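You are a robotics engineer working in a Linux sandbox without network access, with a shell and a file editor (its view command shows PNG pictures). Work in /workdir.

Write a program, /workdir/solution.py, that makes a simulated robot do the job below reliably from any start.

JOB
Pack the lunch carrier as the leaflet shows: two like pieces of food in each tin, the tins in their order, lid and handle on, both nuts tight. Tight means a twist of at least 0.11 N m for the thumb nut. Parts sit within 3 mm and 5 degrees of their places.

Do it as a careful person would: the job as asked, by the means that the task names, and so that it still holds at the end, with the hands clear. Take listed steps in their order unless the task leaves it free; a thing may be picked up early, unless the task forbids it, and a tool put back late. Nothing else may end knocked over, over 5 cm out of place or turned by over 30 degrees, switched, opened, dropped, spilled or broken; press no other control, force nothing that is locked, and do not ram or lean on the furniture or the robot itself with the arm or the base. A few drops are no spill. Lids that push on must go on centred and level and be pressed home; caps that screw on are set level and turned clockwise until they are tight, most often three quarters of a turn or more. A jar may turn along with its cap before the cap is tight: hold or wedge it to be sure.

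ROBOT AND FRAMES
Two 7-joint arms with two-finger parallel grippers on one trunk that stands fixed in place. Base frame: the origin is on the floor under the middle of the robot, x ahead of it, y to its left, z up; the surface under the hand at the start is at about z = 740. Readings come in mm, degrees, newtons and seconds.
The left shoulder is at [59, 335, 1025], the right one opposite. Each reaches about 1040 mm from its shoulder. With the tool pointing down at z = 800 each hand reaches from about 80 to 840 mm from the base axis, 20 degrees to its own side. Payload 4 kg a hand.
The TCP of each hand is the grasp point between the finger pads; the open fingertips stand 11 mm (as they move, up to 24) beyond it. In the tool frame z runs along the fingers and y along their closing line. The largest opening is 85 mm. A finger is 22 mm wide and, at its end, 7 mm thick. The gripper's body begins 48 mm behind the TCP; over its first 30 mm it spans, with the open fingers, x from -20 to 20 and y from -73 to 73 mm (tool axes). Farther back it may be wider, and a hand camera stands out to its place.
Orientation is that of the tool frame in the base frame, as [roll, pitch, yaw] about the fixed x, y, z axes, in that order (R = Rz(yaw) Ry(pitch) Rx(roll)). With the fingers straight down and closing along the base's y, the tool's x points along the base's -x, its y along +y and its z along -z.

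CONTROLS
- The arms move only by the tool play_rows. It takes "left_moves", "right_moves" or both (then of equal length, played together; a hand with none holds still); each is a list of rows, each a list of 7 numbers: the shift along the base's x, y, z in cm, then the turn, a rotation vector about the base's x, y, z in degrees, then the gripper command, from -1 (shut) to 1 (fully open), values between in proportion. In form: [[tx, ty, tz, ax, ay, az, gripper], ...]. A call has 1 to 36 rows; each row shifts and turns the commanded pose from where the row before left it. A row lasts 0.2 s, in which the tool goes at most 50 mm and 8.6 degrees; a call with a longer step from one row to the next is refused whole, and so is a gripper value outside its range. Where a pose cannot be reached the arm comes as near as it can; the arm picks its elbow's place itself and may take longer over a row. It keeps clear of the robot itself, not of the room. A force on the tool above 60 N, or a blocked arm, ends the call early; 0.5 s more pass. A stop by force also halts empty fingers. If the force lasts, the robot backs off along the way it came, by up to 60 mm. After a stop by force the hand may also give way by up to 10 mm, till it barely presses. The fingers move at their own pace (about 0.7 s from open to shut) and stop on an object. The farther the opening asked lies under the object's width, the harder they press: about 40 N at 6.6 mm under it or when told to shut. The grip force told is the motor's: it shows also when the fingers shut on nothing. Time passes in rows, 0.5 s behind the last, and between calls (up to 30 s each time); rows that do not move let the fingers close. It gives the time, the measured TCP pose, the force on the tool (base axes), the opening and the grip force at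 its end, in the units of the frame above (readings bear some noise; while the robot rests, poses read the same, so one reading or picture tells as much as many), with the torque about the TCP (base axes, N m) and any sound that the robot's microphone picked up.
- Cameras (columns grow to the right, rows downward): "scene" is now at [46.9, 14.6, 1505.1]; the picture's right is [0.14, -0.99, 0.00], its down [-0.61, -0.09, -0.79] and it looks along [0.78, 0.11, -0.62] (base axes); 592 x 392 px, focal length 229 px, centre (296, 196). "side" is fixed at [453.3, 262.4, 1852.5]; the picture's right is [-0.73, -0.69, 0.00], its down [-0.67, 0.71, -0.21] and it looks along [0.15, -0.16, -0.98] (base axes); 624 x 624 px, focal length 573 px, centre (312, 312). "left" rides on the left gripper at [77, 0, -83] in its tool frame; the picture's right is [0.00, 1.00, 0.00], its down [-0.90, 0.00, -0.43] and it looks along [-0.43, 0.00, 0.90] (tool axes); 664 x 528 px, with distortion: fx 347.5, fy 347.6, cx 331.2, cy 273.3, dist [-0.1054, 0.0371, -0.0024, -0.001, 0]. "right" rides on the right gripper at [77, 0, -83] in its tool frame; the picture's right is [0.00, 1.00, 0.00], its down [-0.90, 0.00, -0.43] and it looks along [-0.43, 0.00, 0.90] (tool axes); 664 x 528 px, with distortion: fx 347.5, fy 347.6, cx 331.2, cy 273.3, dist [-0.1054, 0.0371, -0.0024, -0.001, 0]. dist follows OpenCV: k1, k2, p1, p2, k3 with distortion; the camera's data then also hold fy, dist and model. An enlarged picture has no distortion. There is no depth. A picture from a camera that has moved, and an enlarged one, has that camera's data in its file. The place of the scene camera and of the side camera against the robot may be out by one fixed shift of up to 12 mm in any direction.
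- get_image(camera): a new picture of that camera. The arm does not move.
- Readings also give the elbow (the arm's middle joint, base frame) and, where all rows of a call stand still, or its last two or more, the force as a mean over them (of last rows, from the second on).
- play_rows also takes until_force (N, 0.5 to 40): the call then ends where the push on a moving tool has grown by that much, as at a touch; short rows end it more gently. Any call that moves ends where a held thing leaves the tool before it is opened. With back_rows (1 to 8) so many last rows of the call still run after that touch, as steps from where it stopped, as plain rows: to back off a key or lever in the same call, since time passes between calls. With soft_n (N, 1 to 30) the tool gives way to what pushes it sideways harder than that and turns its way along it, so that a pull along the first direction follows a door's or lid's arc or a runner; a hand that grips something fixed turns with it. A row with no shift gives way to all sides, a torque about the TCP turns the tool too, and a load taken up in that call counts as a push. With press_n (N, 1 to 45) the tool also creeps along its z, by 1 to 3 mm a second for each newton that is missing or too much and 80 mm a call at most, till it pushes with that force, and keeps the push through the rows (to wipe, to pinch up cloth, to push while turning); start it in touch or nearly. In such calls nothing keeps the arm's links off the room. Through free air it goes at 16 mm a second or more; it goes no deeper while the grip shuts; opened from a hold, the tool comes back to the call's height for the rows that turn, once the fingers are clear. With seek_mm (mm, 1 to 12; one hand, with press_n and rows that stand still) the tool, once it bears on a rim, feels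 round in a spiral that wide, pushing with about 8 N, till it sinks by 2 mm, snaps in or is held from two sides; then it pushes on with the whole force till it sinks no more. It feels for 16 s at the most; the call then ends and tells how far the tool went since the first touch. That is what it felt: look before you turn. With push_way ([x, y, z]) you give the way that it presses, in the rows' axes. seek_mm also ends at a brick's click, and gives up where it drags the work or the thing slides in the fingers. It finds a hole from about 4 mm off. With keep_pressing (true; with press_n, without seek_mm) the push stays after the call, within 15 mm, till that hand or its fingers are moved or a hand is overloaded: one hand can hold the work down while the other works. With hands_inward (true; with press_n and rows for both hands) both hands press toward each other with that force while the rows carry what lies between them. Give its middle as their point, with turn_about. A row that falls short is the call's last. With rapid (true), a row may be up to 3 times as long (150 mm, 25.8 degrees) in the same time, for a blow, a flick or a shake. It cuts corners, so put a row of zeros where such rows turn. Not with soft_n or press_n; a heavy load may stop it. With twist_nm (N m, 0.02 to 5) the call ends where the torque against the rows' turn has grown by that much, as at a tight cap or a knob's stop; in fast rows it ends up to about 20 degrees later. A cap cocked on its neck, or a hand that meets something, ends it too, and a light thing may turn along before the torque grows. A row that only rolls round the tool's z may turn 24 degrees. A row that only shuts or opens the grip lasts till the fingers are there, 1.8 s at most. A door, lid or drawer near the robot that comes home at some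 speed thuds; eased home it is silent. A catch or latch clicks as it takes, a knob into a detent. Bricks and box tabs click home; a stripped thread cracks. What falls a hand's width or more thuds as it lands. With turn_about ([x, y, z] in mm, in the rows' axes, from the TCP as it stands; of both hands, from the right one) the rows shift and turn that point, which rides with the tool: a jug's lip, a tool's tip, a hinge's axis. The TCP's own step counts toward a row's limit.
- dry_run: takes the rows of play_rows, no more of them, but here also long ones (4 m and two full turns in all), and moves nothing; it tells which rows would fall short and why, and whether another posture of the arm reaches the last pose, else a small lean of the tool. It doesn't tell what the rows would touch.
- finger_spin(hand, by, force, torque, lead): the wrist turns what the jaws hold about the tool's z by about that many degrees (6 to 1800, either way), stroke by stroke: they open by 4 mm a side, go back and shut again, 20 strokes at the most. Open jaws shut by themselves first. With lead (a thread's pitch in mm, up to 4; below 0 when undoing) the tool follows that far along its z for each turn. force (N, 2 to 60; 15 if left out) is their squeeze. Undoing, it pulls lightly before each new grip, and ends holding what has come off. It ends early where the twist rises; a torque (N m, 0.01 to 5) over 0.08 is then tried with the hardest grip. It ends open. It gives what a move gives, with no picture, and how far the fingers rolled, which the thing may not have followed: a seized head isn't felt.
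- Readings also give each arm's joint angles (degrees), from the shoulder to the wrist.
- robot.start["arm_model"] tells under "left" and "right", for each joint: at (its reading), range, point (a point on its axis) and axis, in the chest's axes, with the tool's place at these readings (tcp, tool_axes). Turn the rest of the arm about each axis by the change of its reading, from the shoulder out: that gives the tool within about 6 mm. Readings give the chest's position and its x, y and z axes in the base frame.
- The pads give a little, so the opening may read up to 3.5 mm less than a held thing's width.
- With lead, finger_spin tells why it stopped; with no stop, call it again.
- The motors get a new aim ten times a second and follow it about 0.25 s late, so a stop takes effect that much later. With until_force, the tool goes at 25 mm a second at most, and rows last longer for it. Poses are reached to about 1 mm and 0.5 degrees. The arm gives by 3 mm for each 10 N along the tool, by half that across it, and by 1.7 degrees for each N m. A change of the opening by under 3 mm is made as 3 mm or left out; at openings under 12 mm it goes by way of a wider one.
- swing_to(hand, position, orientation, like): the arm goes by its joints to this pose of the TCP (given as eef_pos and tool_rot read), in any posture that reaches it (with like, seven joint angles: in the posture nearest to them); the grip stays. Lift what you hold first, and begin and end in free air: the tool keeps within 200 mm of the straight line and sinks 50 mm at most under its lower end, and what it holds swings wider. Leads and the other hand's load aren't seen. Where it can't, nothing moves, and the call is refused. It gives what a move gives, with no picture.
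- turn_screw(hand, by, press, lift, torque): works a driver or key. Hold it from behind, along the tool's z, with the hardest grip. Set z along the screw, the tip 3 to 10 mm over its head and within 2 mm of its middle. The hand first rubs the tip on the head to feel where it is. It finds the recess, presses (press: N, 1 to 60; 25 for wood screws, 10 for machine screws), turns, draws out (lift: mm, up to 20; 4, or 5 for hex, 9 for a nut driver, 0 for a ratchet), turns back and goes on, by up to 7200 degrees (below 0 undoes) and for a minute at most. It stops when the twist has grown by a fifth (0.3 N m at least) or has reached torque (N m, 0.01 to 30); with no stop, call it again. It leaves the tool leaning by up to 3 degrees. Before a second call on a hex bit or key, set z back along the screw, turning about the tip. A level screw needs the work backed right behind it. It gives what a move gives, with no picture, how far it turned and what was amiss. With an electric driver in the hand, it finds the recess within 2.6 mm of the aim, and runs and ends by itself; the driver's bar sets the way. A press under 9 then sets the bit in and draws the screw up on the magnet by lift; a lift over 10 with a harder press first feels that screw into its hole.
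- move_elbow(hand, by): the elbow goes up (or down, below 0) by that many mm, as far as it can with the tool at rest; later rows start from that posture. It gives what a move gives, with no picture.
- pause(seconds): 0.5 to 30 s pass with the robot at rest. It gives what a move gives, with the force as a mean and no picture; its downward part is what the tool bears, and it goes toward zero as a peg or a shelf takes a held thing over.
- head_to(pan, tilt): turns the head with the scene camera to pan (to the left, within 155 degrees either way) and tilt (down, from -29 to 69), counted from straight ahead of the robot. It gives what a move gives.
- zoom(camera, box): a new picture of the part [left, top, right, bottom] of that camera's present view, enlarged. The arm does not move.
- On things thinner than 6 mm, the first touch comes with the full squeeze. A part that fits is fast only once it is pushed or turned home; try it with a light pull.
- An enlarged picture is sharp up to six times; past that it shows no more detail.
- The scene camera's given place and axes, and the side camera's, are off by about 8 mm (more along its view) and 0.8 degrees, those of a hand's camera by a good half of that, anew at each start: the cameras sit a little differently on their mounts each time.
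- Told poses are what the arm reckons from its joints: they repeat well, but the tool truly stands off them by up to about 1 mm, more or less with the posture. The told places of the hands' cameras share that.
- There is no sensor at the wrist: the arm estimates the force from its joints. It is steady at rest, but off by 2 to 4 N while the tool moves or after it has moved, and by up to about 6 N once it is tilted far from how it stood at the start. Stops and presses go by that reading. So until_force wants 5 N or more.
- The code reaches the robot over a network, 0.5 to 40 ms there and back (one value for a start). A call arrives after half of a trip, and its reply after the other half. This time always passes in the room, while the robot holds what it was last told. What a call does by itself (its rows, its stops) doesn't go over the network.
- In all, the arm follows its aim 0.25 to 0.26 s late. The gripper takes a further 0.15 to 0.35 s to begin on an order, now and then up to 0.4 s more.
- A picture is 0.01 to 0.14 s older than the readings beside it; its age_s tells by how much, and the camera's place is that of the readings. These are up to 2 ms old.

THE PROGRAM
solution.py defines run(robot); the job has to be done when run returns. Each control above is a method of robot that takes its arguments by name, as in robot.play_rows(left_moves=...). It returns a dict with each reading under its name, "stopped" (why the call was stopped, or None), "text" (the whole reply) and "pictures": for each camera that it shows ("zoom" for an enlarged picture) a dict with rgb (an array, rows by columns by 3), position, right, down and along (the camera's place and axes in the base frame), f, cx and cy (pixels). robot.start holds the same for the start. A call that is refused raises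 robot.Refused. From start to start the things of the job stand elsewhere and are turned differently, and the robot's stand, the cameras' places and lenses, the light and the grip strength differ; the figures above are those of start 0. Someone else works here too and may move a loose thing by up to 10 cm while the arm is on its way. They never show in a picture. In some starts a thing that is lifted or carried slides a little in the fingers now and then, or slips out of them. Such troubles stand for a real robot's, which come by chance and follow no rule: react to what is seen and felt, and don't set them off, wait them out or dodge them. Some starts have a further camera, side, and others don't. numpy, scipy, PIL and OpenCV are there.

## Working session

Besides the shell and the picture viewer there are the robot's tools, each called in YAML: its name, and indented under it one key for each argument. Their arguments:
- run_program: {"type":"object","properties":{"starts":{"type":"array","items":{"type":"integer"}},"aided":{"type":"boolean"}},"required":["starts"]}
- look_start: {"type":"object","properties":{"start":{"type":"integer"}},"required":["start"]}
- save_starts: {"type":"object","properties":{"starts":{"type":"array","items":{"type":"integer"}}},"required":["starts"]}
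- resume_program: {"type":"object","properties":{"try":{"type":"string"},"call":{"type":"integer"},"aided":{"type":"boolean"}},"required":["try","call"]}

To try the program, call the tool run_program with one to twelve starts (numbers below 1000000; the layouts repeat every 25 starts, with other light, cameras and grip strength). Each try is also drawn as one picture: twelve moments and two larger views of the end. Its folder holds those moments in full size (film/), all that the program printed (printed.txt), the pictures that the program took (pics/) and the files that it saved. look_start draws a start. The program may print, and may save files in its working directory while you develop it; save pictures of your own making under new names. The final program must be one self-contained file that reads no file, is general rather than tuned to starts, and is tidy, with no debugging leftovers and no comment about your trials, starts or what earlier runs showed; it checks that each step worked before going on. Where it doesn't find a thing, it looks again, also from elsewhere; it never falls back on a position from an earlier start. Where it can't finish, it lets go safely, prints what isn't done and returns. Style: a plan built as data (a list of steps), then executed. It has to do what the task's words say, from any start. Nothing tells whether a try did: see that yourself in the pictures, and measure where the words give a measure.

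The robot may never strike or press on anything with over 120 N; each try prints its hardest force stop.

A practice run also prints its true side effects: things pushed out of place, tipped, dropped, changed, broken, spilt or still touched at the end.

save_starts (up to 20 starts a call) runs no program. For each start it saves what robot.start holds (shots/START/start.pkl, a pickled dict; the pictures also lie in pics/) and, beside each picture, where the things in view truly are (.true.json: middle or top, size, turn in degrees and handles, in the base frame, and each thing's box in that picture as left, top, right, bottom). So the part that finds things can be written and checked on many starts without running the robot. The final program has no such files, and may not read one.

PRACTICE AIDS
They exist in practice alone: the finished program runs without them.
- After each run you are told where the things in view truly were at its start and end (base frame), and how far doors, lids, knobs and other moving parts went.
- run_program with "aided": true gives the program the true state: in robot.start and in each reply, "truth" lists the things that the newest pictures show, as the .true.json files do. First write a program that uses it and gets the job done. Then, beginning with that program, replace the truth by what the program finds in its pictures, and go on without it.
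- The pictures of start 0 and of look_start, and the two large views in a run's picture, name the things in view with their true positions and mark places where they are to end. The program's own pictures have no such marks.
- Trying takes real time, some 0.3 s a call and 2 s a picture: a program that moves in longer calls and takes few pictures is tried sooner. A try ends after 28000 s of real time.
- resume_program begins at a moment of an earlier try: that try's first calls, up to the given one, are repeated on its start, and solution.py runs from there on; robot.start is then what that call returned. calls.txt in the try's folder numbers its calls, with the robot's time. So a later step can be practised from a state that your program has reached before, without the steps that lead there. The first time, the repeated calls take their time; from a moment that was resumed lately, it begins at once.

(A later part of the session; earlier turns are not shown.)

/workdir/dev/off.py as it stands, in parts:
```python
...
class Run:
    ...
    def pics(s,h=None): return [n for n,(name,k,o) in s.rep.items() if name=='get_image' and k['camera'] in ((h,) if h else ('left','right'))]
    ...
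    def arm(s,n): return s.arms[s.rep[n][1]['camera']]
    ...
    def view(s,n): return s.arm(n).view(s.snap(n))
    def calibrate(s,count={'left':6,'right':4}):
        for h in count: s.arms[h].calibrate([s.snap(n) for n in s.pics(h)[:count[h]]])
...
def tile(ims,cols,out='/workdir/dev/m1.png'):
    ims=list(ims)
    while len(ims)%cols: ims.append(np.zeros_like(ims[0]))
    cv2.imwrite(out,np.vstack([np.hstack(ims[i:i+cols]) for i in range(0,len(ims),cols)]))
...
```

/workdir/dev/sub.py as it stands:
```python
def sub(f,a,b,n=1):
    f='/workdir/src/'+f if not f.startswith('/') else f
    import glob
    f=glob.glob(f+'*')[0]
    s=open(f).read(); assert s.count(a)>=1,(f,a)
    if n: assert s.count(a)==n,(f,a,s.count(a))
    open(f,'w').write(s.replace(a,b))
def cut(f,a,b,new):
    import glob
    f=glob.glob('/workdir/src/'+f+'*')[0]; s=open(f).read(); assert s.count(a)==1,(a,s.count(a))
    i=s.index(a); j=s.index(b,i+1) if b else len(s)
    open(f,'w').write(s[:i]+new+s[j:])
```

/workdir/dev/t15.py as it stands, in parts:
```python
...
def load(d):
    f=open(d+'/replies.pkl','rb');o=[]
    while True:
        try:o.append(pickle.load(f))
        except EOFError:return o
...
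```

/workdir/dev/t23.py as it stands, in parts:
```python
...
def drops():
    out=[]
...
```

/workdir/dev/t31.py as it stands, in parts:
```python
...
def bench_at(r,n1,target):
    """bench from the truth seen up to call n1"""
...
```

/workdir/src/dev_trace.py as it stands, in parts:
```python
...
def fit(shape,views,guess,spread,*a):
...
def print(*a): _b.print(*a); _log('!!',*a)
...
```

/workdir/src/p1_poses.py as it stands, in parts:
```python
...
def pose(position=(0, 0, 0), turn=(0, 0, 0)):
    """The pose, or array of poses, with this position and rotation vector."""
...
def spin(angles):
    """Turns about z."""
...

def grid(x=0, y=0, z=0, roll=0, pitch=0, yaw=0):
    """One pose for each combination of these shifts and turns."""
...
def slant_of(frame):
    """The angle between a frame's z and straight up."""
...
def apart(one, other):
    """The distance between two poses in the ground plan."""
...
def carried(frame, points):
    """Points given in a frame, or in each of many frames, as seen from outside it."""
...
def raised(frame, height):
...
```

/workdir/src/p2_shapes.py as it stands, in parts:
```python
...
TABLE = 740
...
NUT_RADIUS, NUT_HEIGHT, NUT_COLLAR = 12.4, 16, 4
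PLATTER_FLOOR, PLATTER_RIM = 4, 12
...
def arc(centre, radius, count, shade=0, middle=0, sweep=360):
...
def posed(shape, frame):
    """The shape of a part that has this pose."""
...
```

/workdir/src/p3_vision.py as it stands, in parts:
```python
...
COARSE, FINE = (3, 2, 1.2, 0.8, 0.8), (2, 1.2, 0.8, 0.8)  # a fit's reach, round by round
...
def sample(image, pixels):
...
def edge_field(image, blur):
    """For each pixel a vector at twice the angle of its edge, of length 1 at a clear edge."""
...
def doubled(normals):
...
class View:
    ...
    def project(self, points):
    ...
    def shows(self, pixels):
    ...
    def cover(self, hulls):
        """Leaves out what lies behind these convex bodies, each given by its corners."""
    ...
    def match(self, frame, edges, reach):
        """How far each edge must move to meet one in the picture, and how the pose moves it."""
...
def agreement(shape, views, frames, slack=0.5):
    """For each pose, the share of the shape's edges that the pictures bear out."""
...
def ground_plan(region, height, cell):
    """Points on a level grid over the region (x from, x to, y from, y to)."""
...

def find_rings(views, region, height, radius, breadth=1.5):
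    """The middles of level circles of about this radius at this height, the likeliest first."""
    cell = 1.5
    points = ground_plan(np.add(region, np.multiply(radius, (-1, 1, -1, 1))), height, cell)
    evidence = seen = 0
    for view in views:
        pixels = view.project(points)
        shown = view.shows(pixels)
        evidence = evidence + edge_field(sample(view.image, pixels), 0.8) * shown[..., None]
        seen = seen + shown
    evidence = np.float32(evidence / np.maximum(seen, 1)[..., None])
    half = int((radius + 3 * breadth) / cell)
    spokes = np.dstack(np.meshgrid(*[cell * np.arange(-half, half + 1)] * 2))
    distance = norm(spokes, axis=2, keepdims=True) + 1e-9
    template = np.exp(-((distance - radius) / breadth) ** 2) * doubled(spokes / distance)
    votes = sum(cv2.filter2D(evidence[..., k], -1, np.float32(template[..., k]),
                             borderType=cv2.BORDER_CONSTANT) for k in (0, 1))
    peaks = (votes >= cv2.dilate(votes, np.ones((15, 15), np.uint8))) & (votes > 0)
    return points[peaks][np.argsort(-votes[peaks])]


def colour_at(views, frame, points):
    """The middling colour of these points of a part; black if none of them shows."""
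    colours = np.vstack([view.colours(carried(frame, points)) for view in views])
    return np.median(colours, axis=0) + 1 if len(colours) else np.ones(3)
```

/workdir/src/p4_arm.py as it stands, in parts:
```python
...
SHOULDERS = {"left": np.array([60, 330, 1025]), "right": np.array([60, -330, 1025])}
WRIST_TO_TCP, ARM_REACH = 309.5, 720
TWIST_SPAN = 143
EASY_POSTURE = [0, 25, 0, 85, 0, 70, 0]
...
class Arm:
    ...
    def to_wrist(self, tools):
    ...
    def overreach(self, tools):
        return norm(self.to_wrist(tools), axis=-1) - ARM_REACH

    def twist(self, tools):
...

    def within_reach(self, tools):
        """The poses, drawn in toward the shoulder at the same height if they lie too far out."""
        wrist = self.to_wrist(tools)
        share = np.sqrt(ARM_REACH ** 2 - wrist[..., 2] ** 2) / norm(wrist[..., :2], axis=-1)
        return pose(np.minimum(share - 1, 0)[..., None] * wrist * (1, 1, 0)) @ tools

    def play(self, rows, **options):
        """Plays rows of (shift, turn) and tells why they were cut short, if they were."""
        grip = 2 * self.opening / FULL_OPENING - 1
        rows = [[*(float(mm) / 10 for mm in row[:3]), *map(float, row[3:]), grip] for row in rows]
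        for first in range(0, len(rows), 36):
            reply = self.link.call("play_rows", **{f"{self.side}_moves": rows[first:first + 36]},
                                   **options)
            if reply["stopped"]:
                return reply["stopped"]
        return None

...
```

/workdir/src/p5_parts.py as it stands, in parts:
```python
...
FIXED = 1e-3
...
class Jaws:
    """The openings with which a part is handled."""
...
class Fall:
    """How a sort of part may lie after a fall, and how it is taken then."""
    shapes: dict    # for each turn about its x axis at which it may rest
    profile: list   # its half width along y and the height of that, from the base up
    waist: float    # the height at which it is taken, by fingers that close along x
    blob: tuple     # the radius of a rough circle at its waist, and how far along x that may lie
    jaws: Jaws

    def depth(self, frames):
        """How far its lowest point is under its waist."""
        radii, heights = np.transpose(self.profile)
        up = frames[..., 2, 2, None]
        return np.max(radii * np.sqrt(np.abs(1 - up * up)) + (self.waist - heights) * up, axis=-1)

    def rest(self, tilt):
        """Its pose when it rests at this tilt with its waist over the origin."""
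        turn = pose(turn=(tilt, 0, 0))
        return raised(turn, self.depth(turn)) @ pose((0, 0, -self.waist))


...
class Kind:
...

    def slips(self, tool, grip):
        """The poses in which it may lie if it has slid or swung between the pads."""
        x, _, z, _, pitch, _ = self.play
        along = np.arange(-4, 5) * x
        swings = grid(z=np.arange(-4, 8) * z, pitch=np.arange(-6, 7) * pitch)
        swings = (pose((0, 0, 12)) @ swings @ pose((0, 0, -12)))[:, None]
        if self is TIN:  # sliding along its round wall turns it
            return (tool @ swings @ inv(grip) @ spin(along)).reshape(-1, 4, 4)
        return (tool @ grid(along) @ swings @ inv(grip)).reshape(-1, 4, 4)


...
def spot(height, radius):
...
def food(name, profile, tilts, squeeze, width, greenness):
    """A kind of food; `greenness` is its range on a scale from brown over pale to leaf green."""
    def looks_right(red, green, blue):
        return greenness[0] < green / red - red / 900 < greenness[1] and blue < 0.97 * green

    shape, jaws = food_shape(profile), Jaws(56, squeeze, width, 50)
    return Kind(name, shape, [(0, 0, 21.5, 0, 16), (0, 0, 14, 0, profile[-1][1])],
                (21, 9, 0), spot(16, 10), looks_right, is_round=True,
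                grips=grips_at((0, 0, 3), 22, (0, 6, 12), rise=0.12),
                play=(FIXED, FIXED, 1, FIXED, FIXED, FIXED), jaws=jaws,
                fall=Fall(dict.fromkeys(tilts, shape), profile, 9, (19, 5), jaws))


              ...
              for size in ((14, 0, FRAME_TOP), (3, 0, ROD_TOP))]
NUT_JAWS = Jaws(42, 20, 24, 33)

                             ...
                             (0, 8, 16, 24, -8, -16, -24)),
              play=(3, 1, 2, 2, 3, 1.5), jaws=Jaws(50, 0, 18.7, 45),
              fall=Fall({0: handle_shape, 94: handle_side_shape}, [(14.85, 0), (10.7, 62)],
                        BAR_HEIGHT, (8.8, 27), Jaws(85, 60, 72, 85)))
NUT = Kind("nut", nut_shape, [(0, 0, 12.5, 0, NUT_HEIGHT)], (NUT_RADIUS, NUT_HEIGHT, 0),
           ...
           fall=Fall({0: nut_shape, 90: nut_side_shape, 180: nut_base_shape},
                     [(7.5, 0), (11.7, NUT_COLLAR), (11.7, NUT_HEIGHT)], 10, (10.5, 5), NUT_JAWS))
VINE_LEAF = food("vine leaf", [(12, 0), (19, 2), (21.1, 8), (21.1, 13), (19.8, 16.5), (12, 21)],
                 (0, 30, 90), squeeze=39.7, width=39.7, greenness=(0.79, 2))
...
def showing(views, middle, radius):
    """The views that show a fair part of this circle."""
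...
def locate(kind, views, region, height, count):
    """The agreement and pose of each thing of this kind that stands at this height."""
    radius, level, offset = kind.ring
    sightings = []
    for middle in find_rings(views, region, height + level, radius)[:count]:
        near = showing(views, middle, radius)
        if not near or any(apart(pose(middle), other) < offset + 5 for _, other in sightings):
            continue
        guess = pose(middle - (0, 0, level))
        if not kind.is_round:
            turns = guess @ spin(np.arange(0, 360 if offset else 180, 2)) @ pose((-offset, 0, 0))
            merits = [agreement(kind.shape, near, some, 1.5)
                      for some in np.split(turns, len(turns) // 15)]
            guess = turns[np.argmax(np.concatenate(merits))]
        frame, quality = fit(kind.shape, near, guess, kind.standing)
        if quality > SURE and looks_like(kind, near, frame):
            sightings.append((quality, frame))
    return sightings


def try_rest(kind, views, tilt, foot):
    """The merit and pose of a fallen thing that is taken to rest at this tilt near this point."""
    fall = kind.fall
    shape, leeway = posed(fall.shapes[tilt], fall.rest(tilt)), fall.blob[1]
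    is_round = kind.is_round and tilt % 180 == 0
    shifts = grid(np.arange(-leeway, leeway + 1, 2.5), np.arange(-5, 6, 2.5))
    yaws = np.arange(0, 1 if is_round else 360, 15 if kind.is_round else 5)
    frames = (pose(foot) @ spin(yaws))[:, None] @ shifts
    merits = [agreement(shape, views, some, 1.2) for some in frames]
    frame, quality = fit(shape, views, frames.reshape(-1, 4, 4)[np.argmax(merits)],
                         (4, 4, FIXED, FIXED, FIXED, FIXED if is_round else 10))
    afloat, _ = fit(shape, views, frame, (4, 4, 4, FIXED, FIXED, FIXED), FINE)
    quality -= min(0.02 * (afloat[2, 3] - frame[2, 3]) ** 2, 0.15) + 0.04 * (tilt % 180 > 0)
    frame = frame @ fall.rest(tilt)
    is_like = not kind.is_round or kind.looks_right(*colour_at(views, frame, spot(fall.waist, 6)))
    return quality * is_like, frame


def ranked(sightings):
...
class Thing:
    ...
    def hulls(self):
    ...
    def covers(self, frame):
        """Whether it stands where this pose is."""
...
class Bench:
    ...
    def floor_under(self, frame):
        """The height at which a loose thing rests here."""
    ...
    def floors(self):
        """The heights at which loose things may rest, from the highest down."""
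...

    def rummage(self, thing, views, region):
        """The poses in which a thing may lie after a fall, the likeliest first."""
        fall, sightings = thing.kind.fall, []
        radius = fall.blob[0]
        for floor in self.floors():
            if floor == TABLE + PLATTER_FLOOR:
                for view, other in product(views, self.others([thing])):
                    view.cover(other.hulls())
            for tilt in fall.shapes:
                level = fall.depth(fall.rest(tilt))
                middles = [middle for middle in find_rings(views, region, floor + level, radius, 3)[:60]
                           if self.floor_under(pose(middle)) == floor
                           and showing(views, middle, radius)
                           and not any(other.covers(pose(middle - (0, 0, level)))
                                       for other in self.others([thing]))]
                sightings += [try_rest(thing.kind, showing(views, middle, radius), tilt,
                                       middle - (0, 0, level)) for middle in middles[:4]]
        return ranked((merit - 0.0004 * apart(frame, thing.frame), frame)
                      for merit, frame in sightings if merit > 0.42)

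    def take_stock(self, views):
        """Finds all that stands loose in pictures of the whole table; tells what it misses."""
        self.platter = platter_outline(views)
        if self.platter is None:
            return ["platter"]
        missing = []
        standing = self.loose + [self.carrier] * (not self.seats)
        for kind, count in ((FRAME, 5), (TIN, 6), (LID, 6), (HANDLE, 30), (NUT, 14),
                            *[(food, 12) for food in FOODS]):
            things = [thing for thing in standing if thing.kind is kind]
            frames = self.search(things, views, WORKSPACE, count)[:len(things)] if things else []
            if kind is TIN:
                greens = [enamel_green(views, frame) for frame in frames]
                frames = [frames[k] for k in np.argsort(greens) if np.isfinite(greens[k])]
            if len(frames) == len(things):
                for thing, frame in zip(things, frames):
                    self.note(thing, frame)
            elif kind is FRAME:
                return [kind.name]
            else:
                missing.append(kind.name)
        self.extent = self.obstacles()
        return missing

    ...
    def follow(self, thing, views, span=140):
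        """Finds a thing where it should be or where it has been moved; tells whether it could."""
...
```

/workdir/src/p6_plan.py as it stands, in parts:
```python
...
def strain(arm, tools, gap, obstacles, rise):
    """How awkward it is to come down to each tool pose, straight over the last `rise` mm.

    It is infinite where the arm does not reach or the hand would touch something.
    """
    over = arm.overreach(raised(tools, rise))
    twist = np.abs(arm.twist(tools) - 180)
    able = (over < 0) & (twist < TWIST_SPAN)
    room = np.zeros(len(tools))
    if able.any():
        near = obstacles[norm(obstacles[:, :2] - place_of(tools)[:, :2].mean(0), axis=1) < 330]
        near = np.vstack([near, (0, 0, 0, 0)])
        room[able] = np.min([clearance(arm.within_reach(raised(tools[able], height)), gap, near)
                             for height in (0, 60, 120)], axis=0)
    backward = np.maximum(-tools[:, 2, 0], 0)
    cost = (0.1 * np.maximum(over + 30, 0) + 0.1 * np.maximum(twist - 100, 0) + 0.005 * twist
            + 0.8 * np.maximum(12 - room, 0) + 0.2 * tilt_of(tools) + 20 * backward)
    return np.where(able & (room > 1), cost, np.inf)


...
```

```bash
cd /workdir && cat dev/off.py | head -70; ls runs/031_start2/pics | sed -n '1,400p' | grep -E "^(27[0-9]|28[0-9])" ; python3 - <<'E'
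import pickle
f=open('runs/031_start2/replies.pkl','rb');R=[]
while True:
    try:R.append(pickle.load(f))
    except EOFError:break
for n,name,k,o in R:
    if n==275:
        for t in o['truth']: print(t)
    if n==278: print(o['text'])
E
```

```text
"""offline access to recorded runs"""
import sys, os, glob, pickle, json, time
src=''.join(open(f).read() for f in sorted(glob.glob('/workdir/src/p[0-9]_*.py')))
exec(compile(src,'sol','exec'))
np.set_printoptions(precision=2,suppress=True,linewidth=220)
class Run:
    def __init__(s,d):
        s.d=d if d.startswith('/') else '/workdir/runs/'+d; s.rep={}; s.read={}
        f=open(s.d+'/replies.pkl','rb'); last=None
        while True:
            try: n,name,k,o=pickle.load(f)
            except Exception: break
            if 'left_eef_pos' in o: last=o
            s.rep[n]=(name,k,o); s.read[n]=last
        s.link=type('L',(),{})(); s.arms={h:Arm(s.link,h) for h in('left','right')}
        fs=sorted((f for f in glob.glob(s.d+'/pics/*.png') if not os.path.basename(f).startswith('000')),key=lambda f:int(os.path.basename(f).split('_')[0])); s.file=dict(zip([n for n in s.rep if n and s.rep[n][2]['pictures']],fs))
        s.start=int(s.d.split('start')[-1])
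    def pics(s,h=None): return [n for n,(name,k,o) in s.rep.items() if name=='get_image' and k['camera'] in ((h,) if h else ('left','right'))]
    def reply(s,n):
        name,k,o=s.rep[n]; o=dict(o); o['pictures']={c:dict(p,rgb=cv2.imread(s.file[n])[...,::-1].copy()) for c,p in o['pictures'].items()} if n else {}
        return o
    def arm(s,n): return s.arms[s.rep[n][1]['camera']]
    def snap(s,n):
        s.link.readings=s.read[n]; s.link.call=lambda *a,**k: s.reply(n); return s.arm(n).snap()
    def view(s,n): return s.arm(n).view(s.snap(n))
    def calibrate(s,count={'left':6,'right':4}):
        for h in count: s.arms[h].calibrate([s.snap(n) for n in s.pics(h)[:count[h]]])
    def layout(s):
        out={}
        for f in glob.glob(f'/workdir/shots/{s.start%25}/pics/*.true.json'):
            for t in json.load(open(f))['things']: out[t['name'],tuple(t['centre'])]=t
        return list(out.values())
def draw(view,items,zoom=1,crop=None):
    im=view.rgb[...,::-1].copy(); im[view.clear==0]=im[view.clear==0]*0.7+(50,0,0)
    im=cv2.resize(im,None,fx=zoom,fy=zoom,interpolation=cv2.INTER_CUBIC)
    for shape,T,*c in items:
        e=shape(view.eye(T)); uv=view.project(carried(T,e[:,:3]))
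        for a in uv[view.shows(uv)]: cv2.circle(im,tuple(np.round(((a+.5)*zoom-.5)*8).astype(int)),8,c[0] if c else (0,255,0),-1,cv2.LINE_AA,3)
    if crop is not None:
        u,v=((view.project(np.array(crop[0],float))+.5)*zoom).astype(int); w=crop[1]; im=cv2.copyMakeBorder(im,w,w,w,w,cv2.BORDER_CONSTANT)[v:v+2*w,u:u+2*w]
    return im
def tile(ims,cols,out='/workdir/dev/m1.png'):
    ims=list(ims)
    while len(ims)%cols: ims.append(np.zeros_like(ims[0]))
    cv2.imwrite(out,np.vstack([np.hstack(ims[i:i+cols]) for i in range(0,len(ims),cols)]))
def show(T): return f'{place_of(T)} yaw {yaw_of(T):.1f} tilt {tilt_of(T):.1f}'
270_left.json
270_left.png
272_left.json
272_left.png
274_left.json
274_left.png
276_left.json
276_left.png
279_left.json
279_left.png
281_left.json
281_left.png
285_right.json
285_right.png
287_right.json
287_right.png
{'name': 'carrier frame', 'centre': [661.0, 85.0, 813.0], 'size': [168.0, 126.0, 147.0], 'yaw': -94.0, 'tilt': 0, 'foot_top_z': [740.0, 886.0]}
{'name': 'green tin', 'centre': [562.0, 278.0, 760.0], 'size': [169.0, 121.0, 40.0], 'yaw': -92.0, 'tilt': 0, 'foot_top_z': [740.0, 780.0]}
{'name': 'stuffed vine leaf', 'centre': [509.0, -240.0, 755.0], 'size': [43.0, 43.0, 22.0], 'yaw': -22.0, 'tilt': 0, 'foot_top_z': [744.0, 765.0]}
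{'name': 'stuffed vine leaf', 'centre': [609.0, -108.0, 755.0], 'size': [43.0, 43.0, 22.0], 'yaw': 18.0, 'tilt': 0, 'foot_top_z': [744.0, 765.0]}
{'name': 'red tin', 'centre': [741.0, 512.0, 760.0], 'size': [169.0, 121.0, 40.0], 'yaw': -111.0, 'tilt': 0, 'foot_top_z': [740.0, 780.0]}
{'name': 'kibbeh dome', 'centre': [541.0, -94.0, 757.0], 'size': [43.0, 43.0, 27.0], 'yaw': -102.0, 'tilt': 0, 'foot_top_z': [744.0, 771.0]}
{'name': 'kibbeh dome', 'centre': [787.0, -215.0, 758.0], 'size': [43.0, 43.0, 27.0], 'yaw': 111.0, 'tilt': 106, 'foot_top_z': [727.0, 790.0]}
{'name': 'yellow tin', 'centre': [771.0, 290.0, 760.0], 'size': [169.0, 121.0, 40.0], 'yaw': -110.0, 'tilt': 0, 'foot_top_z': [740.0, 780.0]}
{'name': 'semolina biscuit', 'centre': [525.0, -167.0, 755.0], 'size': [43.0, 43.0, 22.0], 'yaw': -62.0, 'tilt': 0, 'foot_top_z': [744.0, 766.0]}
{'name': 'semolina biscuit', 'centre': [577.0, -255.0, 755.0], 'size': [43.0, 43.0, 22.0], 'yaw': 98.0, 'tilt': 0, 'foot_top_z': [744.0, 766.0]}
{'name': 'carrier lid', 'centre': [760.0, -94.0, 754.0], 'size': [120.0, 120.0, 29.0], 'yaw': -104.0, 'tilt': 0, 'foot_top_z': [740.0, 769.0]}
{'name': 'carrier handle', 'centre': [691.0, -216.0, 771.0], 'size': [175.0, 30.0, 62.0], 'yaw': -75.0, 'tilt': 0, 'foot_top_z': [740.0, 802.0]}
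{'name': 'thumb nut', 'centre': [553.0, 64.0, 748.0], 'size': [25.0, 25.0, 16.0], 'yaw': -42.0, 'tilt': 0, 'foot_top_z': [740.0, 756.0]}
{'name': 'thumb nut', 'centre': [654.0, 373.0, 748.0], 'size': [25.0, 25.0, 16.0], 'yaw': 52.0, 'tilt': 0, 'foot_top_z': [740.0, 756.0]}
{'name': 'blue platter', 'centre': [559.0, -174.0, 746.0], 'size': [250.0, 160.0, 12.0], 'yaw': -102.0, 'tilt': 0, 'foot_top_z': [740.0, 752.0]}
time_s: 583.6
left_eef_pos: [430.0, 480.2, 1019.7]
left_tool_rot: [179.8, 0.1, -0.1]
left_force: [0.8, 1.4, -1.5]
left_torque: [-0.25, 0.16, 0.3]
left_finger_gap: 0.0
left_finger_force: 19.7
left_joint angles: [-30.7, 14.7, -10.7, 94.7, 2.7, 70.9, 19.5]
left_elbow: [147.9, 389.0, 1432.0]
right_eef_pos: [778.8, -217.3, 779.9]
right_tool_rot: [179.7, -54.9, 14.7]
right_force: [0.1, 1.6, 2.1]
right_torque: [-0.22, 0.05, -0.13]
right_finger_gap: 56.4
right_finger_force: 0.0
right_joint angles: [-2.4, 59.1, -12.8, 99.4, 3.3, -31.5, 12.1]
right_elbow: [420.0, -351.0, 1241.9]
right joints allow a turn about the tool's z of: [320.0, -310.0]
chest position: [-0.1, 0.0, 1024.8]
chest axes: [[1.0, 0.0, 0.0], [0.0, 1.0, 0.0], [0.0, 0.0, 1.0]]
head pan, tilt: [11.4, 50.4]
stopped in row 10 (right hand): the force on the tool changed by as much as was asked; the commanded pose now lies on the row's line, as far along as the tool got
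```

```bash
cd /workdir && export OMP_NUM_THREADS=1 && grep -n "XX" runs/031_start*/log.txt | grep -i -E "handle" | cut -c1-220 | head -70; cat dev/t31.py
```

```text
runs/031_start1/log.txt:49:XX handle #55 t101.5
runs/031_start1/log.txt:72:XX  rummage handle #79 [(0.58, 794, -39, 753, 94)] true ([794.0, -38.0, 761.0], 92)
runs/031_start1/log.txt:77:XX  rummage handle #87 [(0.66, 792, -39, 753, 94)] true ([794.0, -38.0, 761.0], 92)
runs/031_start1/log.txt:78:XX  trouble #87 no hand can turn the handle up
runs/031_start1/log.txt:85:XX  rummage handle #97 [(0.35, 974, 252, 753, 94)] true ([794.0, -38.0, 761.0], 92)
runs/031_start1/log.txt:91:XX  rummage handle #106 [] true ([794.0, -38.0, 761.0], 92)
runs/031_start1/log.txt:92:XX  trouble #106 the handle is not to be seen from near by
runs/031_start1/log.txt:99:XX  rummage handle #116 [] true ([794.0, -38.0, 761.0], 92)
runs/031_start1/log.txt:115:XX  rummage handle #141 [] true ([794.0, -38.0, 761.0], 92)
runs/031_start1/log.txt:116:XX  trouble #141 the handle is not to be seen
runs/031_start10/log.txt:205:XX handle #244 t501.0
runs/031_start10/log.txt:229:XX  rummage handle #268 [] true ([815.0, -319.0, 753.0], 94)
runs/031_start10/log.txt:245:XX  rummage handle #293 [] true ([815.0, -319.0, 753.0], 94)
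runs/031_start10/log.txt:246:XX  trouble #293 the handle is not to be seen
runs/031_start10/log.txt:254:XX  rummage handle #304 [] true ([815.0, -319.0, 753.0], 94)
runs/031_start10/log.txt:270:XX  rummage handle #329 [] true ([815.0, -319.0, 753.0], 94)
runs/031_start10/log.txt:271:XX  trouble #329 the handle is not to be seen
runs/031_start10/log.txt:279:XX  rummage handle #340 [] true ([815.0, -319.0, 753.0], 94)
runs/031_start10/log.txt:295:XX  rummage handle #365 [] true ([815.0, -319.0, 753.0], 94)
runs/031_start10/log.txt:296:XX  trouble #365 the handle is not to be seen
runs/031_start2/log.txt:94:XX handle #111 t201.4
runs/031_start2/log.txt:118:XX  rummage handle #135 [(0.47, 489, -321, 753, 94), (0.39, 712, -436, 753, 94)] true ([715.0, -429.0, 753.0], 94)
runs/031_start2/log.txt:123:XX  rummage handle #143 [] true ([715.0, -429.0, 753.0], 94)
runs/031_start2/log.txt:124:XX  trouble #143 the handle is not to be seen from near by
runs/031_start2/log.txt:131:XX  rummage handle #153 [(0.68, 713, -428, 753, 94)] true ([715.0, -429.0, 753.0], 94)
runs/031_start2/log.txt:136:XX  rummage handle #161 [(0.82, 714, -428, 753, 94)] true ([715.0, -429.0, 753.0], 94)
runs/031_start2/log.txt:154:XX  rummage handle #181 [] true ([694.0, -216.0, 771.0], 0)
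runs/031_start2/log.txt:170:XX  rummage handle #206 [] true ([694.0, -216.0, 771.0], 0)
runs/031_start2/log.txt:171:XX  trouble #206 the handle is not to be seen
runs/031_start2/log.txt:179:XX  rummage handle #217 [] true ([694.0, -216.0, 771.0], 0)
runs/031_start2/log.txt:195:XX  rummage handle #242 [] true ([694.0, -216.0, 771.0], 0)
runs/031_start2/log.txt:196:XX  trouble #242 the handle is not to be seen
runs/031_start2/log.txt:202:XX  rummage handle #245 [(0.41, 589, -264, 757, 94), (0.38, 623, -100, 757, 94)] true ([694.0, -216.0, 771.0], 0)
runs/031_start4/log.txt:122:XX handle #143 t302.1
runs/031_start4/log.txt:147:XX  rummage handle #167 [] true ([867.0, -274.0, 753.0], 94)
runs/031_start4/log.txt:163:XX  rummage handle #192 [] true ([867.0, -274.0, 753.0], 94)
runs/031_start4/log.txt:164:XX  trouble #192 the handle is not to be seen
runs/031_start4/log.txt:172:XX  rummage handle #203 [] true ([867.0, -274.0, 753.0], 94)
runs/031_start4/log.txt:188:XX  rummage handle #228 [] true ([867.0, -274.0, 753.0], 94)
runs/031_start4/log.txt:189:XX  trouble #228 the handle is not to be seen
runs/031_start4/log.txt:197:XX  rummage handle #239 [] true ([867.0, -274.0, 753.0], 94)
runs/031_start4/log.txt:213:XX  rummage handle #264 [] true ([867.0, -274.0, 753.0], 94)
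runs/031_start4/log.txt:214:XX  trouble #264 the handle is not to be seen
runs/031_start5/log.txt:92:XX handle #111 t211.6
runs/031_start5/log.txt:119:XX  rummage handle #135 [] true ([619.0, -256.0, 760.0], 81)
runs/031_start5/log.txt:135:XX  rummage handle #160 [] true ([619.0, -256.0, 760.0], 81)
runs/031_start5/log.txt:136:XX  trouble #160 the handle is not to be seen
runs/031_start5/log.txt:144:XX  rummage handle #171 [(0.49, 583, -201, 757, 94)] true ([619.0, -256.0, 760.0], 81)
runs/031_start5/log.txt:149:XX  rummage handle #179 [(0.43, 585, -201, 757, 94), (0.41, 618, -250, 753, 94)] true ([619.0, -256.0, 760.0], 81)
runs/031_start5/log.txt:155:XX  trouble #183 the fingers met something by the handle
runs/031_start6/log.txt:113:XX handle #132 t252.0
runs/031_start6/log.txt:136:XX  rummage handle #156 [] true ([719.0, -126.0, 761.0], 97)
runs/031_start6/log.txt:152:XX  rummage handle #181 [] true ([719.0, -126.0, 761.0], 97)
runs/031_start6/log.txt:153:XX  trouble #181 the handle is not to be seen
runs/031_start6/log.txt:161:XX  rummage handle #192 [] true ([719.0, -126.0, 761.0], 97)
runs/031_start6/log.txt:177:XX  rummage handle #217 [] true ([719.0, -126.0, 761.0], 97)
runs/031_start6/log.txt:178:XX  trouble #217 the handle is not to be seen
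runs/031_start6/log.txt:186:XX  rummage handle #228 [] true ([719.0, -126.0, 761.0], 97)
runs/031_start6/log.txt:202:XX  rummage handle #253 [] true ([719.0, -126.0, 761.0], 97)
runs/031_start6/log.txt:203:XX  trouble #253 the handle is not to be seen
runs/031_start8/log.txt:169:XX handle #201 t424.3
runs/031_start8/log.txt:193:XX  rummage handle #225 [(0.39, 601, -238, 753, 94)] true ([670.0, -253.0, 753.0], 94)
runs/031_start8/log.txt:198:XX  rummage handle #233 [(0.77, 670, -253, 753, 94)] true ([670.0, -253.0, 753.0], 94)
runs/031_start8/log.txt:216:XX  rummage handle #253 [] true ([593.0, -280.0, 771.0], 0)
runs/031_start8/log.txt:232:XX  rummage handle #278 [] true ([593.0, -280.0, 771.0], 0)
runs/031_start8/log.txt:233:XX  trouble #278 the handle is not to be seen
runs/031_start8/log.txt:241:XX  rummage handle #289 [] true ([593.0, -280.0, 771.0], 0)
runs/031_start8/log.txt:257:XX  rummage handle #314 [] true ([593.0, -280.0, 771.0], 0)
runs/031_start8/log.txt:258:XX  trouble #314 the handle is not to be seen
runs/031_start8/log.txt:266:XX  rummage handle #325 [] true ([593.0, -280.0, 771.0], 0)
__name__='x'; exec(open('/workdir/dev/t23.py').read())
NM={'carrier frame':'frame','stuffed vine leaf':'vine leaf','kibbeh dome':'kibbeh','semolina biscuit':'biscuit','carrier lid':'lid','carrier handle':'handle','thumb nut':'nut'}
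def bench_at(r,n1,target):
    """bench from the truth seen up to call n1"""
    b=Bench(); things=[b.carrier,*b.parts]; last={}
    for n in sorted(r.rep):
        if n>n1: break
        groups={}
        for t in r.rep[n][2].get('truth') or []:
            if r.rep[n][2]['pictures'] or n==0: groups.setdefault(NM.get(t['name'],t['name']),[]).append(t)
        for nm,ts in groups.items():
            old=last.get(nm,[]); want=sum(t.name==nm for t in things) or 1
            for t in ts:
                if old: old.pop(int(np.argmin([norm(np.subtract(o['centre'],t['centre'])) for o in old]))) if len(old)+len(ts)>want else None
            last[nm]=ts+old
    for nm,ts in last.items():
        if nm=='blue platter':
            t=ts[0]; c=carried(pose((*t['centre'][:2],752),(0,0,t['yaw'])),np.array([(125,80,0),(-125,80,0),(-125,-80,0),(125,-80,0.)]))
            b.platter=np.vstack([np.linspace(a,e,30) for a,e in zip(c,np.roll(c,1,0))])
        for th,t in zip([t for t in things if t.name==nm],ts): th.frame=pose((*t['centre'][:2],max(t['foot_top_z'][0],740)),(0,0,t['yaw']))
    b.extent=b.obstacles()
    th=min((t for t in things if t.name==target['name'] and t.frame is not None),key=lambda t:norm(place_of(t.frame)[:2]-target['c'][:2]))
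    return b,th
if len(sys.argv)>1:
  for d in drops():
    if d['name'] not in sys.argv[2:] or (sys.argv[1]=='tilted' and d['tilt']==0): continue
    r=d['r']; b,th=bench_at(r,d['far'][-1],d); th.frame=pose(d['drop']); th.is_lost=True
    S=[]; _r=globals().setdefault('_ranked',ranked)
    def ranked(s): S[:]=list(s); return _r(S)
    t=time.time(); ok=b.follow(th,[r.view(n) for n in d['far']],240)
    cen=lambda f:carried(f,np.array([[0,0,th.kind.height/2]]))[0]
    good=[q for q,f in S if norm(cen(f)-d['c'])<12]; bad=[(round(float(q),2),*cen(f).round().astype(int).tolist(),int(slant_of(f))) for q,f in sorted(S,key=lambda s:-s[0]) if norm(cen(f)-d['c'])>=12]
    o=f"{r.start} {d['name']} {d['tilt']:.0f} far {slant_of(th.frame):.0f} {max(good,default=0):.2f} bad {bad[:1]} {time.time()-t:.0f}s"
    th.is_lost=True; t=time.time(); ok=b.follow(th,[r.view(n) for n in d['near']],70)
    o+=f" | near {ok} {slant_of(th.frame):.0f} {(cen(th.frame)-d['c']).round()} {[(int(round(slant_of(f))),round(float(q),2)) for q,f in sorted(S,key=lambda s:-s[0])[:2]]} {time.time()-t:.0f}s"
    if slant_of(th.frame)>15:
        t=time.time()
        try:
            arm,pick,put=choose_turn(r.arms.values(),b,th,np.random.default_rng(0)); sg=lambda T:round(tilt_of(T)*np.sign(T[2,0]))
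            o+=f" | {arm.side[0]} {sg(pick)} tw{arm.twist(pick)-180:.0f} -> {sg(put)} tw{arm.twist(put)-180:.0f} {place_of(put).round()} left {slant_of(put@inv(pick)@th.frame):.0f}"
        except Trouble as e: o+=f' | {e}'
        o+=f' {time.time()-t:.0f}s'
    print(o,flush=True)
```

```bash
cd /workdir && export OMP_NUM_THREADS=1 && cat > dev/t32.py <<'E'
exec(open('/workdir/dev/off.py').read())
ims=[]
for st,n in ((1,79),(10,268),(4,167),(5,135),(6,156),(2,181)):
    r=Run(f'031_start{st}'); r.calibrate()
    ns=[k for k in r.pics() if k<=n][-4:]
    for k in ns[::2]: ims.append(cv2.resize(r.view(k).rgb[...,::-1],None,fx=.6,fy=.6,interpolation=cv2.INTER_AREA))
tile(ims,4)
E
python3 dev/t32.py
```

```text
(no output)
```

View /workdir/dev/m1.png

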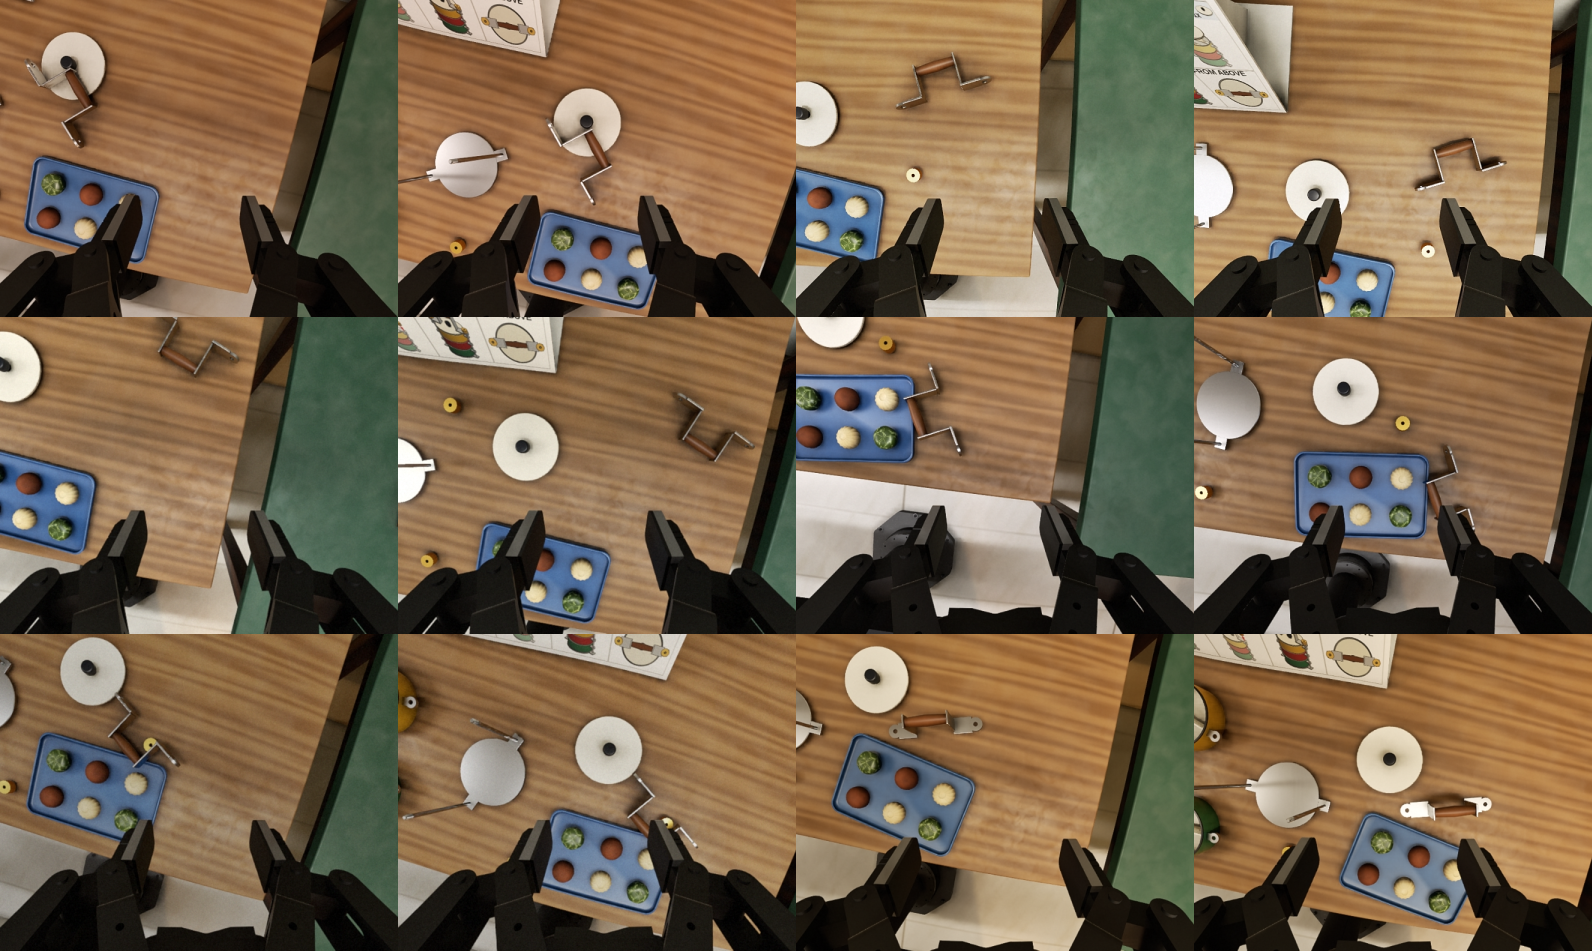

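```bash
cd /workdir && cp -r src dev/src_031 && cat dev/sub.py && cat > /tmp/e1.py <<'E'
exec(open('/workdir/dev/sub.py').read())
sub('p4','WRIST_TO_TCP, ARM_REACH = 309.5, 720\n','WRIST_TO_TCP = 309.5\nARM_TUCK, ARM_REACH = 300, 720  # how near to the shoulder the wrist may come, and how far it goes\n')
sub('p4','''        return norm(self.to_wrist(tools), axis=-1) - ARM_REACH
''','''        distance = norm(self.to_wrist(tools), axis=-1)
        return np.maximum(distance - ARM_REACH, ARM_TUCK - distance)
''')
cut('p4','    def within_reach','    def play','''    def within_reach(self, tools):
        """The poses, moved level toward the shoulder or away from it as far as they have to be."""
        wrist = self.to_wrist(tools)
        near, far = (np.sqrt(np.maximum(reach ** 2 - wrist[..., 2] ** 2, 0))
                     / norm(wrist[..., :2], axis=-1) for reach in (ARM_TUCK, ARM_REACH))
        return pose((np.clip(1, near, far) - 1)[..., None] * wrist * (1, 1, 0)) @ tools

''')
sub('p6','    over = arm.overreach(raised(tools, rise))\n','    over = np.maximum(arm.overreach(tools), arm.overreach(raised(tools, rise)))\n')
cut('p3','def find_rings','def colour_at','''def find_outlines(views, region, height, edges, yaws=(0,), breadth=1.5):
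    """The places where the ground plan of these edges shows at this height, the likeliest first."""
    cell, span = 1.5, norm(edges[:, :2], axis=1).max()
    points = ground_plan(np.add(region, np.multiply(span, (-1, 1, -1, 1))), height, cell)
    evidence = seen = votes = 0
    for view in views:
        pixels = view.project(points)
        shown = view.shows(pixels)
        evidence = evidence + edge_field(sample(view.image, pixels), 0.8) * shown[..., None]
        seen = seen + shown
    evidence = np.float32(evidence / np.maximum(seen, 1)[..., None])
    half = int((span + 3 * breadth) / cell)
    cells = np.dstack(np.meshgrid(*[cell * np.arange(-half, half + 1)] * 2))
    for turn in spin(yaws):
        distance, nearest = cKDTree(carried(turn, edges[:, :3])[:, :2]).query(cells)
        normals = -doubled(carried(turn, edges[:, 3:6]))[nearest]
        template = np.float32(np.exp(-(distance / breadth) ** 2)[..., None] * normals)
        votes = np.maximum(votes, sum(
            cv2.filter2D(evidence[..., k], -1, template[..., k], borderType=cv2.BORDER_CONSTANT)
            for k in (0, 1)))
    peaks = (votes >= cv2.dilate(votes, np.ones((15, 15), np.uint8))) & (votes > 0)
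    return points[peaks][np.argsort(-votes[peaks])]


''')
sub('p5','find_rings(views, region, height + level, radius)[:count]','find_outlines(views, region, height + level, arc(0, radius, 720))[:count]')
E
python3 /tmp/e1.py; grep -n "find_rings" src/* dev/t6.py dev/t4.py; cat dev/t23.py | head -30; cat dev/t6.py
```

```text
def sub(f,a,b,n=1):
    f='/workdir/src/'+f if not f.startswith('/') else f
    import glob
    f=glob.glob(f+'*')[0]
    s=open(f).read(); assert s.count(a)>=1,(f,a)
    if n: assert s.count(a)==n,(f,a,s.count(a))
    open(f,'w').write(s.replace(a,b))
def cut(f,a,b,new):
    import glob
    f=glob.glob('/workdir/src/'+f+'*')[0]; s=open(f).read(); assert s.count(a)==1,(a,s.count(a))
    i=s.index(a); j=s.index(b,i+1) if b else len(s)
    open(f,'w').write(s[:i]+new+s[j:])
src/p5_parts.py:332:                middles = [middle for middle in find_rings(views, region, floor + level, radius, 3)[:60]
exec(open('/workdir/dev/off.py').read())
def drops():
    out=[]
    for d in sorted(glob.glob('/workdir/runs/030_start*')):
        r=Run(d); r.calibrate()
        for l in open(d+'/log.txt'):
            w=l.split()
            if w and w[0]=='XX' and 'far' in w:
                n0,n1,n2=map(int,w[5:8])
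                out.append(dict(r=r,name=w[1].replace('_',' '),far=[n for n in r.pics() if n0<n<=n1],near=[n for n in r.pics() if n1<n<=n2],drop=np.array([float(w[9]),float(w[10]),740]),c=np.array(list(map(float,w[12:15]))),foot=float(w[15]),yaw=float(w[16]),tilt=float(w[17])))
    return out
if __name__=='__main__':
    D=drops(); ims=[]
    for d in D:
        if d['name']=='nut' and (d['tilt']==90 or len(ims)<24):
            for n in d['near']:
                v=d['r'].view(n); im=draw(v,[],3,(d['c'],100)); cv2.putText(im,str(d['tilt']),(3,15),0,.5,(0,255,0)); ims.append(im)
    tile(ims[:40],8)
from off import *
for d in sorted(glob.glob('/workdir/runs/020_start*')):
    r=Run(d); r.calibrate(); vs=[r.view(n) for n in r.pics()]; L=r.layout(); t0=time.time()
    b=Bench(); miss=b.take_stock(vs); out=[]
    for t in b.others():
        tr=[x for x in L if t.name in x['name']]; e=min(norm(place_of(t.frame)[:2]-x['centre'][:2]) for x in tr); out.append(f'{e:.0f}')
    pl=[x for x in L if 'platter' in x['name']][0]
    print(r.start,miss,' '.join(out),'platter',b.platter[:,:2].mean(0)-pl['centre'][:2],norm(b.platter[0]-b.platter[29]).round(),norm(b.platter[30]-b.platter[59]).round(),[round(enamel_green(vs,t.frame),2) for t in b.parts[:3] if t.frame is not None],round(time.time()-t0,1))
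```

```bash
cd /workdir && export OMP_NUM_THREADS=1 && python3 dev/t31.py all nut kibbeh biscuit "vine leaf" >/dev/null 2>&1; cat > /tmp/e2.py <<'E'
exec(open('/workdir/dev/sub.py').read())
sub('p5','''    waist: float    # the height at which it is taken, by fingers that close along x
    blob: tuple     # the radius of a rough circle at its waist, and how far along x that may lie
    jaws: Jaws
''','''    waist: float    # the height at which it is taken
    jaws: dict      # for each of its axes (0 for x, 2 for z) along which the fingers may close
''')
sub('p5','profile, 9, (19, 5), jaws))','profile, 9, {0: jaws}))')
sub('p5','BAR_HEIGHT, (8.8, 27), Jaws(85, 60, 72, 85)))','BAR_HEIGHT, {0: Jaws(85, 60, 72, 85), 2: HANDLE_JAWS}))')
sub('p5','jaws=Jaws(50, 0, 18.7, 45),','jaws=HANDLE_JAWS,')
sub('p5','NUT_JAWS = Jaws(42, 20, 24, 33)','HANDLE_JAWS, NUT_JAWS = Jaws(50, 0, 18.7, 45), Jaws(42, 20, 24, 33)')
sub('p5','''(11.7, NUT_HEIGHT)], 10, (10.5, 5), NUT_JAWS))''','''(11.7, NUT_HEIGHT)], 10,
                     {0: NUT_JAWS, 2: Jaws(36, 12, 15.5, 30)}))''')
cut('p5','def try_rest','def ranked','''def try_rest(kind, views, tilt, foot):
    """The merit and pose of a fallen thing that is taken to rest at this tilt near this point."""
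    fall, yaws = kind.fall, kind.headings(tilt)
    shape = posed(fall.shapes[tilt], fall.rest(tilt))
    frames = (pose(foot) @ spin(yaws))[:, None] @ grid(*[np.arange(-5, 6, 2.5)] * 2)
    merits = [agreement(shape, views, some, 1.2) for some in frames]
    frame, quality = fit(shape, views, frames.reshape(-1, 4, 4)[np.argmax(merits)],
                         (4, 4, FIXED, FIXED, FIXED, 10 if len(yaws) > 1 else FIXED))
    if not kind.is_round:  # a long thing may lean on another
        frame, quality = fit(shape, views, frame, (4, 4, 4, 6, 6, 4), (4, *COARSE))
        return quality - 0.1, frame @ fall.rest(tilt)
    afloat, _ = fit(shape, views, frame, (4, 4, 4, FIXED, FIXED, FIXED), FINE)
    quality -= min(0.02 * (afloat[2, 3] - frame[2, 3]) ** 2, 0.15) + 0.04 * (tilt % 180 > 0)
    frame = frame @ fall.rest(tilt)
    return quality * kind.looks_right(*colour_at(views, frame, spot(fall.waist, 6))), frame


''')
sub('p5','''    def slips(self''','''    def headings(self, tilt):
        """The yaws that have to be tried for it when it rests at this tilt."""
        if not self.is_round:
            return np.arange(0, 360, 5)
        return np.arange(0, 360 if tilt % 180 else 1, 15)

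    def slips(self''')
cut('p5','    def rummage','    def take_stock','''    def rummage(self, thing, views, region):
        """The poses in which a thing may lie after a fall, the likeliest first."""
        kind, others, sightings = thing.kind, self.others([thing]), []
        for floor in self.floors():
            if floor == TABLE + PLATTER_FLOOR:
                for view, other in product(views, others):
                    view.cover(other.hulls())
            for tilt, shape in kind.fall.shapes.items():
                edges = posed(shape, kind.fall.rest(tilt))(np.array([0, 0, 400]))
                level = np.median(edges[:, 2])
                places = find_outlines(views, region, floor + level, edges, kind.headings(tilt), 3)
                feet = [foot for foot in places[:60] - (0, 0, level)
                        if self.floor_under(pose(foot)) == floor
                        and showing(views, foot + (0, 0, level), kind.radius)
                        and not any(other.covers(pose(foot)) for other in others)]
                sightings += [try_rest(kind, showing(views, foot + (0, 0, level), kind.radius),
                                       tilt, foot) for foot in feet[:4]]
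        return ranked((merit - 0.0004 * apart(frame, thing.frame), frame)
                      for merit, frame in sightings if merit > 0.42)

''')
E
cp -r src /tmp/src_mid; python3 /tmp/e2.py
cat > dev/t33.py <<'E'
import sys; ARGS=sys.argv[1:]; sys.argv=sys.argv[:1]
exec(open('/workdir/dev/t31.py').read())
import re
_r=ranked; S=[]
def ranked(s): S[:]=sorted(s,key=lambda s:-s[0]); return _r(S)
for d in sorted(glob.glob('/workdir/runs/031_start*')):
    r=None; seen=set(); prev=0
    for l in open(d+'/log.txt'):
        m=re.match(r'XX  rummage (\w+) #(\d+) .* true \(\[(.*)\], (\d+)\)',l)
        if not m or m[1] not in ARGS: continue
        n=int(m[2]); c=np.array(eval('['+m[3]+']'))
        if r is None: r=Run(d); r.calibrate()
        ns=[k for k in r.pics() if k<=n][-4:]
        if ns[-1]-ns[0]>7: continue
        key=(tuple(c),round(r.read[ns[0]][r.rep[ns[0]][1]['camera']+'_eef_pos'][2]/30))
        if key in seen: continue
        seen.add(key)
        b,th=bench_at(r,n,dict(name=m[1],c=c)); th.frame=pose((c[0]+30,c[1]-20,740)); th.is_lost=True
        t=time.time(); ok=b.follow(th,[r.view(k) for k in ns],240)
        cen=lambda f:carried(f,np.array([[0,0,th.kind.height/2]]))[0]
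        print(r.start,m[1],n,'z',key[1]*30,'true',m[4],[(round(float(q),2),*(cen(f)-c).round().astype(int).tolist(),round(slant_of(f))) for q,f in S[:3]],f'{time.time()-t:.0f}s',flush=True)
E
python3 dev/t33.py handle 2>&1 | cut -c1-200
```

```text
1 handle 79 z 1020 true 92 [(0.29, -235, 92, -12, 88)] 11s
1 handle 87 z 930 true 92 [(0.67, -232, -140, -4, 94), (0.56, -233, -133, -4, 94)] 11s
1 handle 141 z 1050 true 92 [(0.38, -165, -142, -5, 89), (0.27, -259, -212, -9, 93)] 13s
10 handle 268 z 1020 true 94 [(0.73, -1, 1, 0, 94)] 12s
10 handle 293 z 1050 true 94 [(0.58, -2, 2, 0, 94)] 11s
2 handle 135 z 1020 true 94 [(0.73, -2, 1, 0, 94)] 11s
2 handle 143 z 900 true 94 [] 12s
2 handle 181 z 1020 true 0 [(0.75, -1, 0, 0, 0)] 13s
2 handle 206 z 1050 true 0 [(0.72, 1, -2, -2, 1)] 13s
4 handle 167 z 1020 true 94 [(0.73, -1, -1, 0, 93)] 13s
4 handle 192 z 1050 true 94 [(0.66, 3, -1, -1, 93)] 11s
5 handle 135 z 1020 true 81 [(0.69, 0, -1, -6, 92)] 14s
5 handle 160 z 1050 true 81 [(0.53, 3, -4, -9, 90), (0.41, -68, 4, -6, 98), (0.36, -70, 178, -3, 95)] 11s
5 handle 179 z 900 true 81 [(0.62, 0, 2, -5, 90), (0.42, 63, 30, -5, 86)] 13s
6 handle 156 z 1020 true 97 [(0.62, 3, 1, -4, 94)] 12s
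6 handle 181 z 1050 true 97 [(0.65, 4, -1, -8, 96), (0.53, 42, 59, -8, 92), (0.41, -152, -20, -5, 93)] 13s
8 handle 225 z 1020 true 94 [(0.7, 0, 0, 0, 93)] 14s
8 handle 233 z 900 true 94 [(0.74, 0, 0, 0, 94)] 13s
8 handle 253 z 1020 true 0 [(0.79, 0, 0, 0, 0)] 12s
8 handle 278 z 1050 true 0 [(0.78, 0, 0, 0, 0), (0.31, -69, 234, -14, 95)] 10s
9 handle 173 z 1020 true 94 [(0.72, 0, 1, 0, 94)] 11s
9 handle 182 z 930 true 94 [] 12s
9 handle 217 z 1050 true 94 [(0.56, 0, -1, 0, 94)] 12s
9 handle 226 z 900 true 94 [(0.76, 0, 1, 0, 94)] 10s
```

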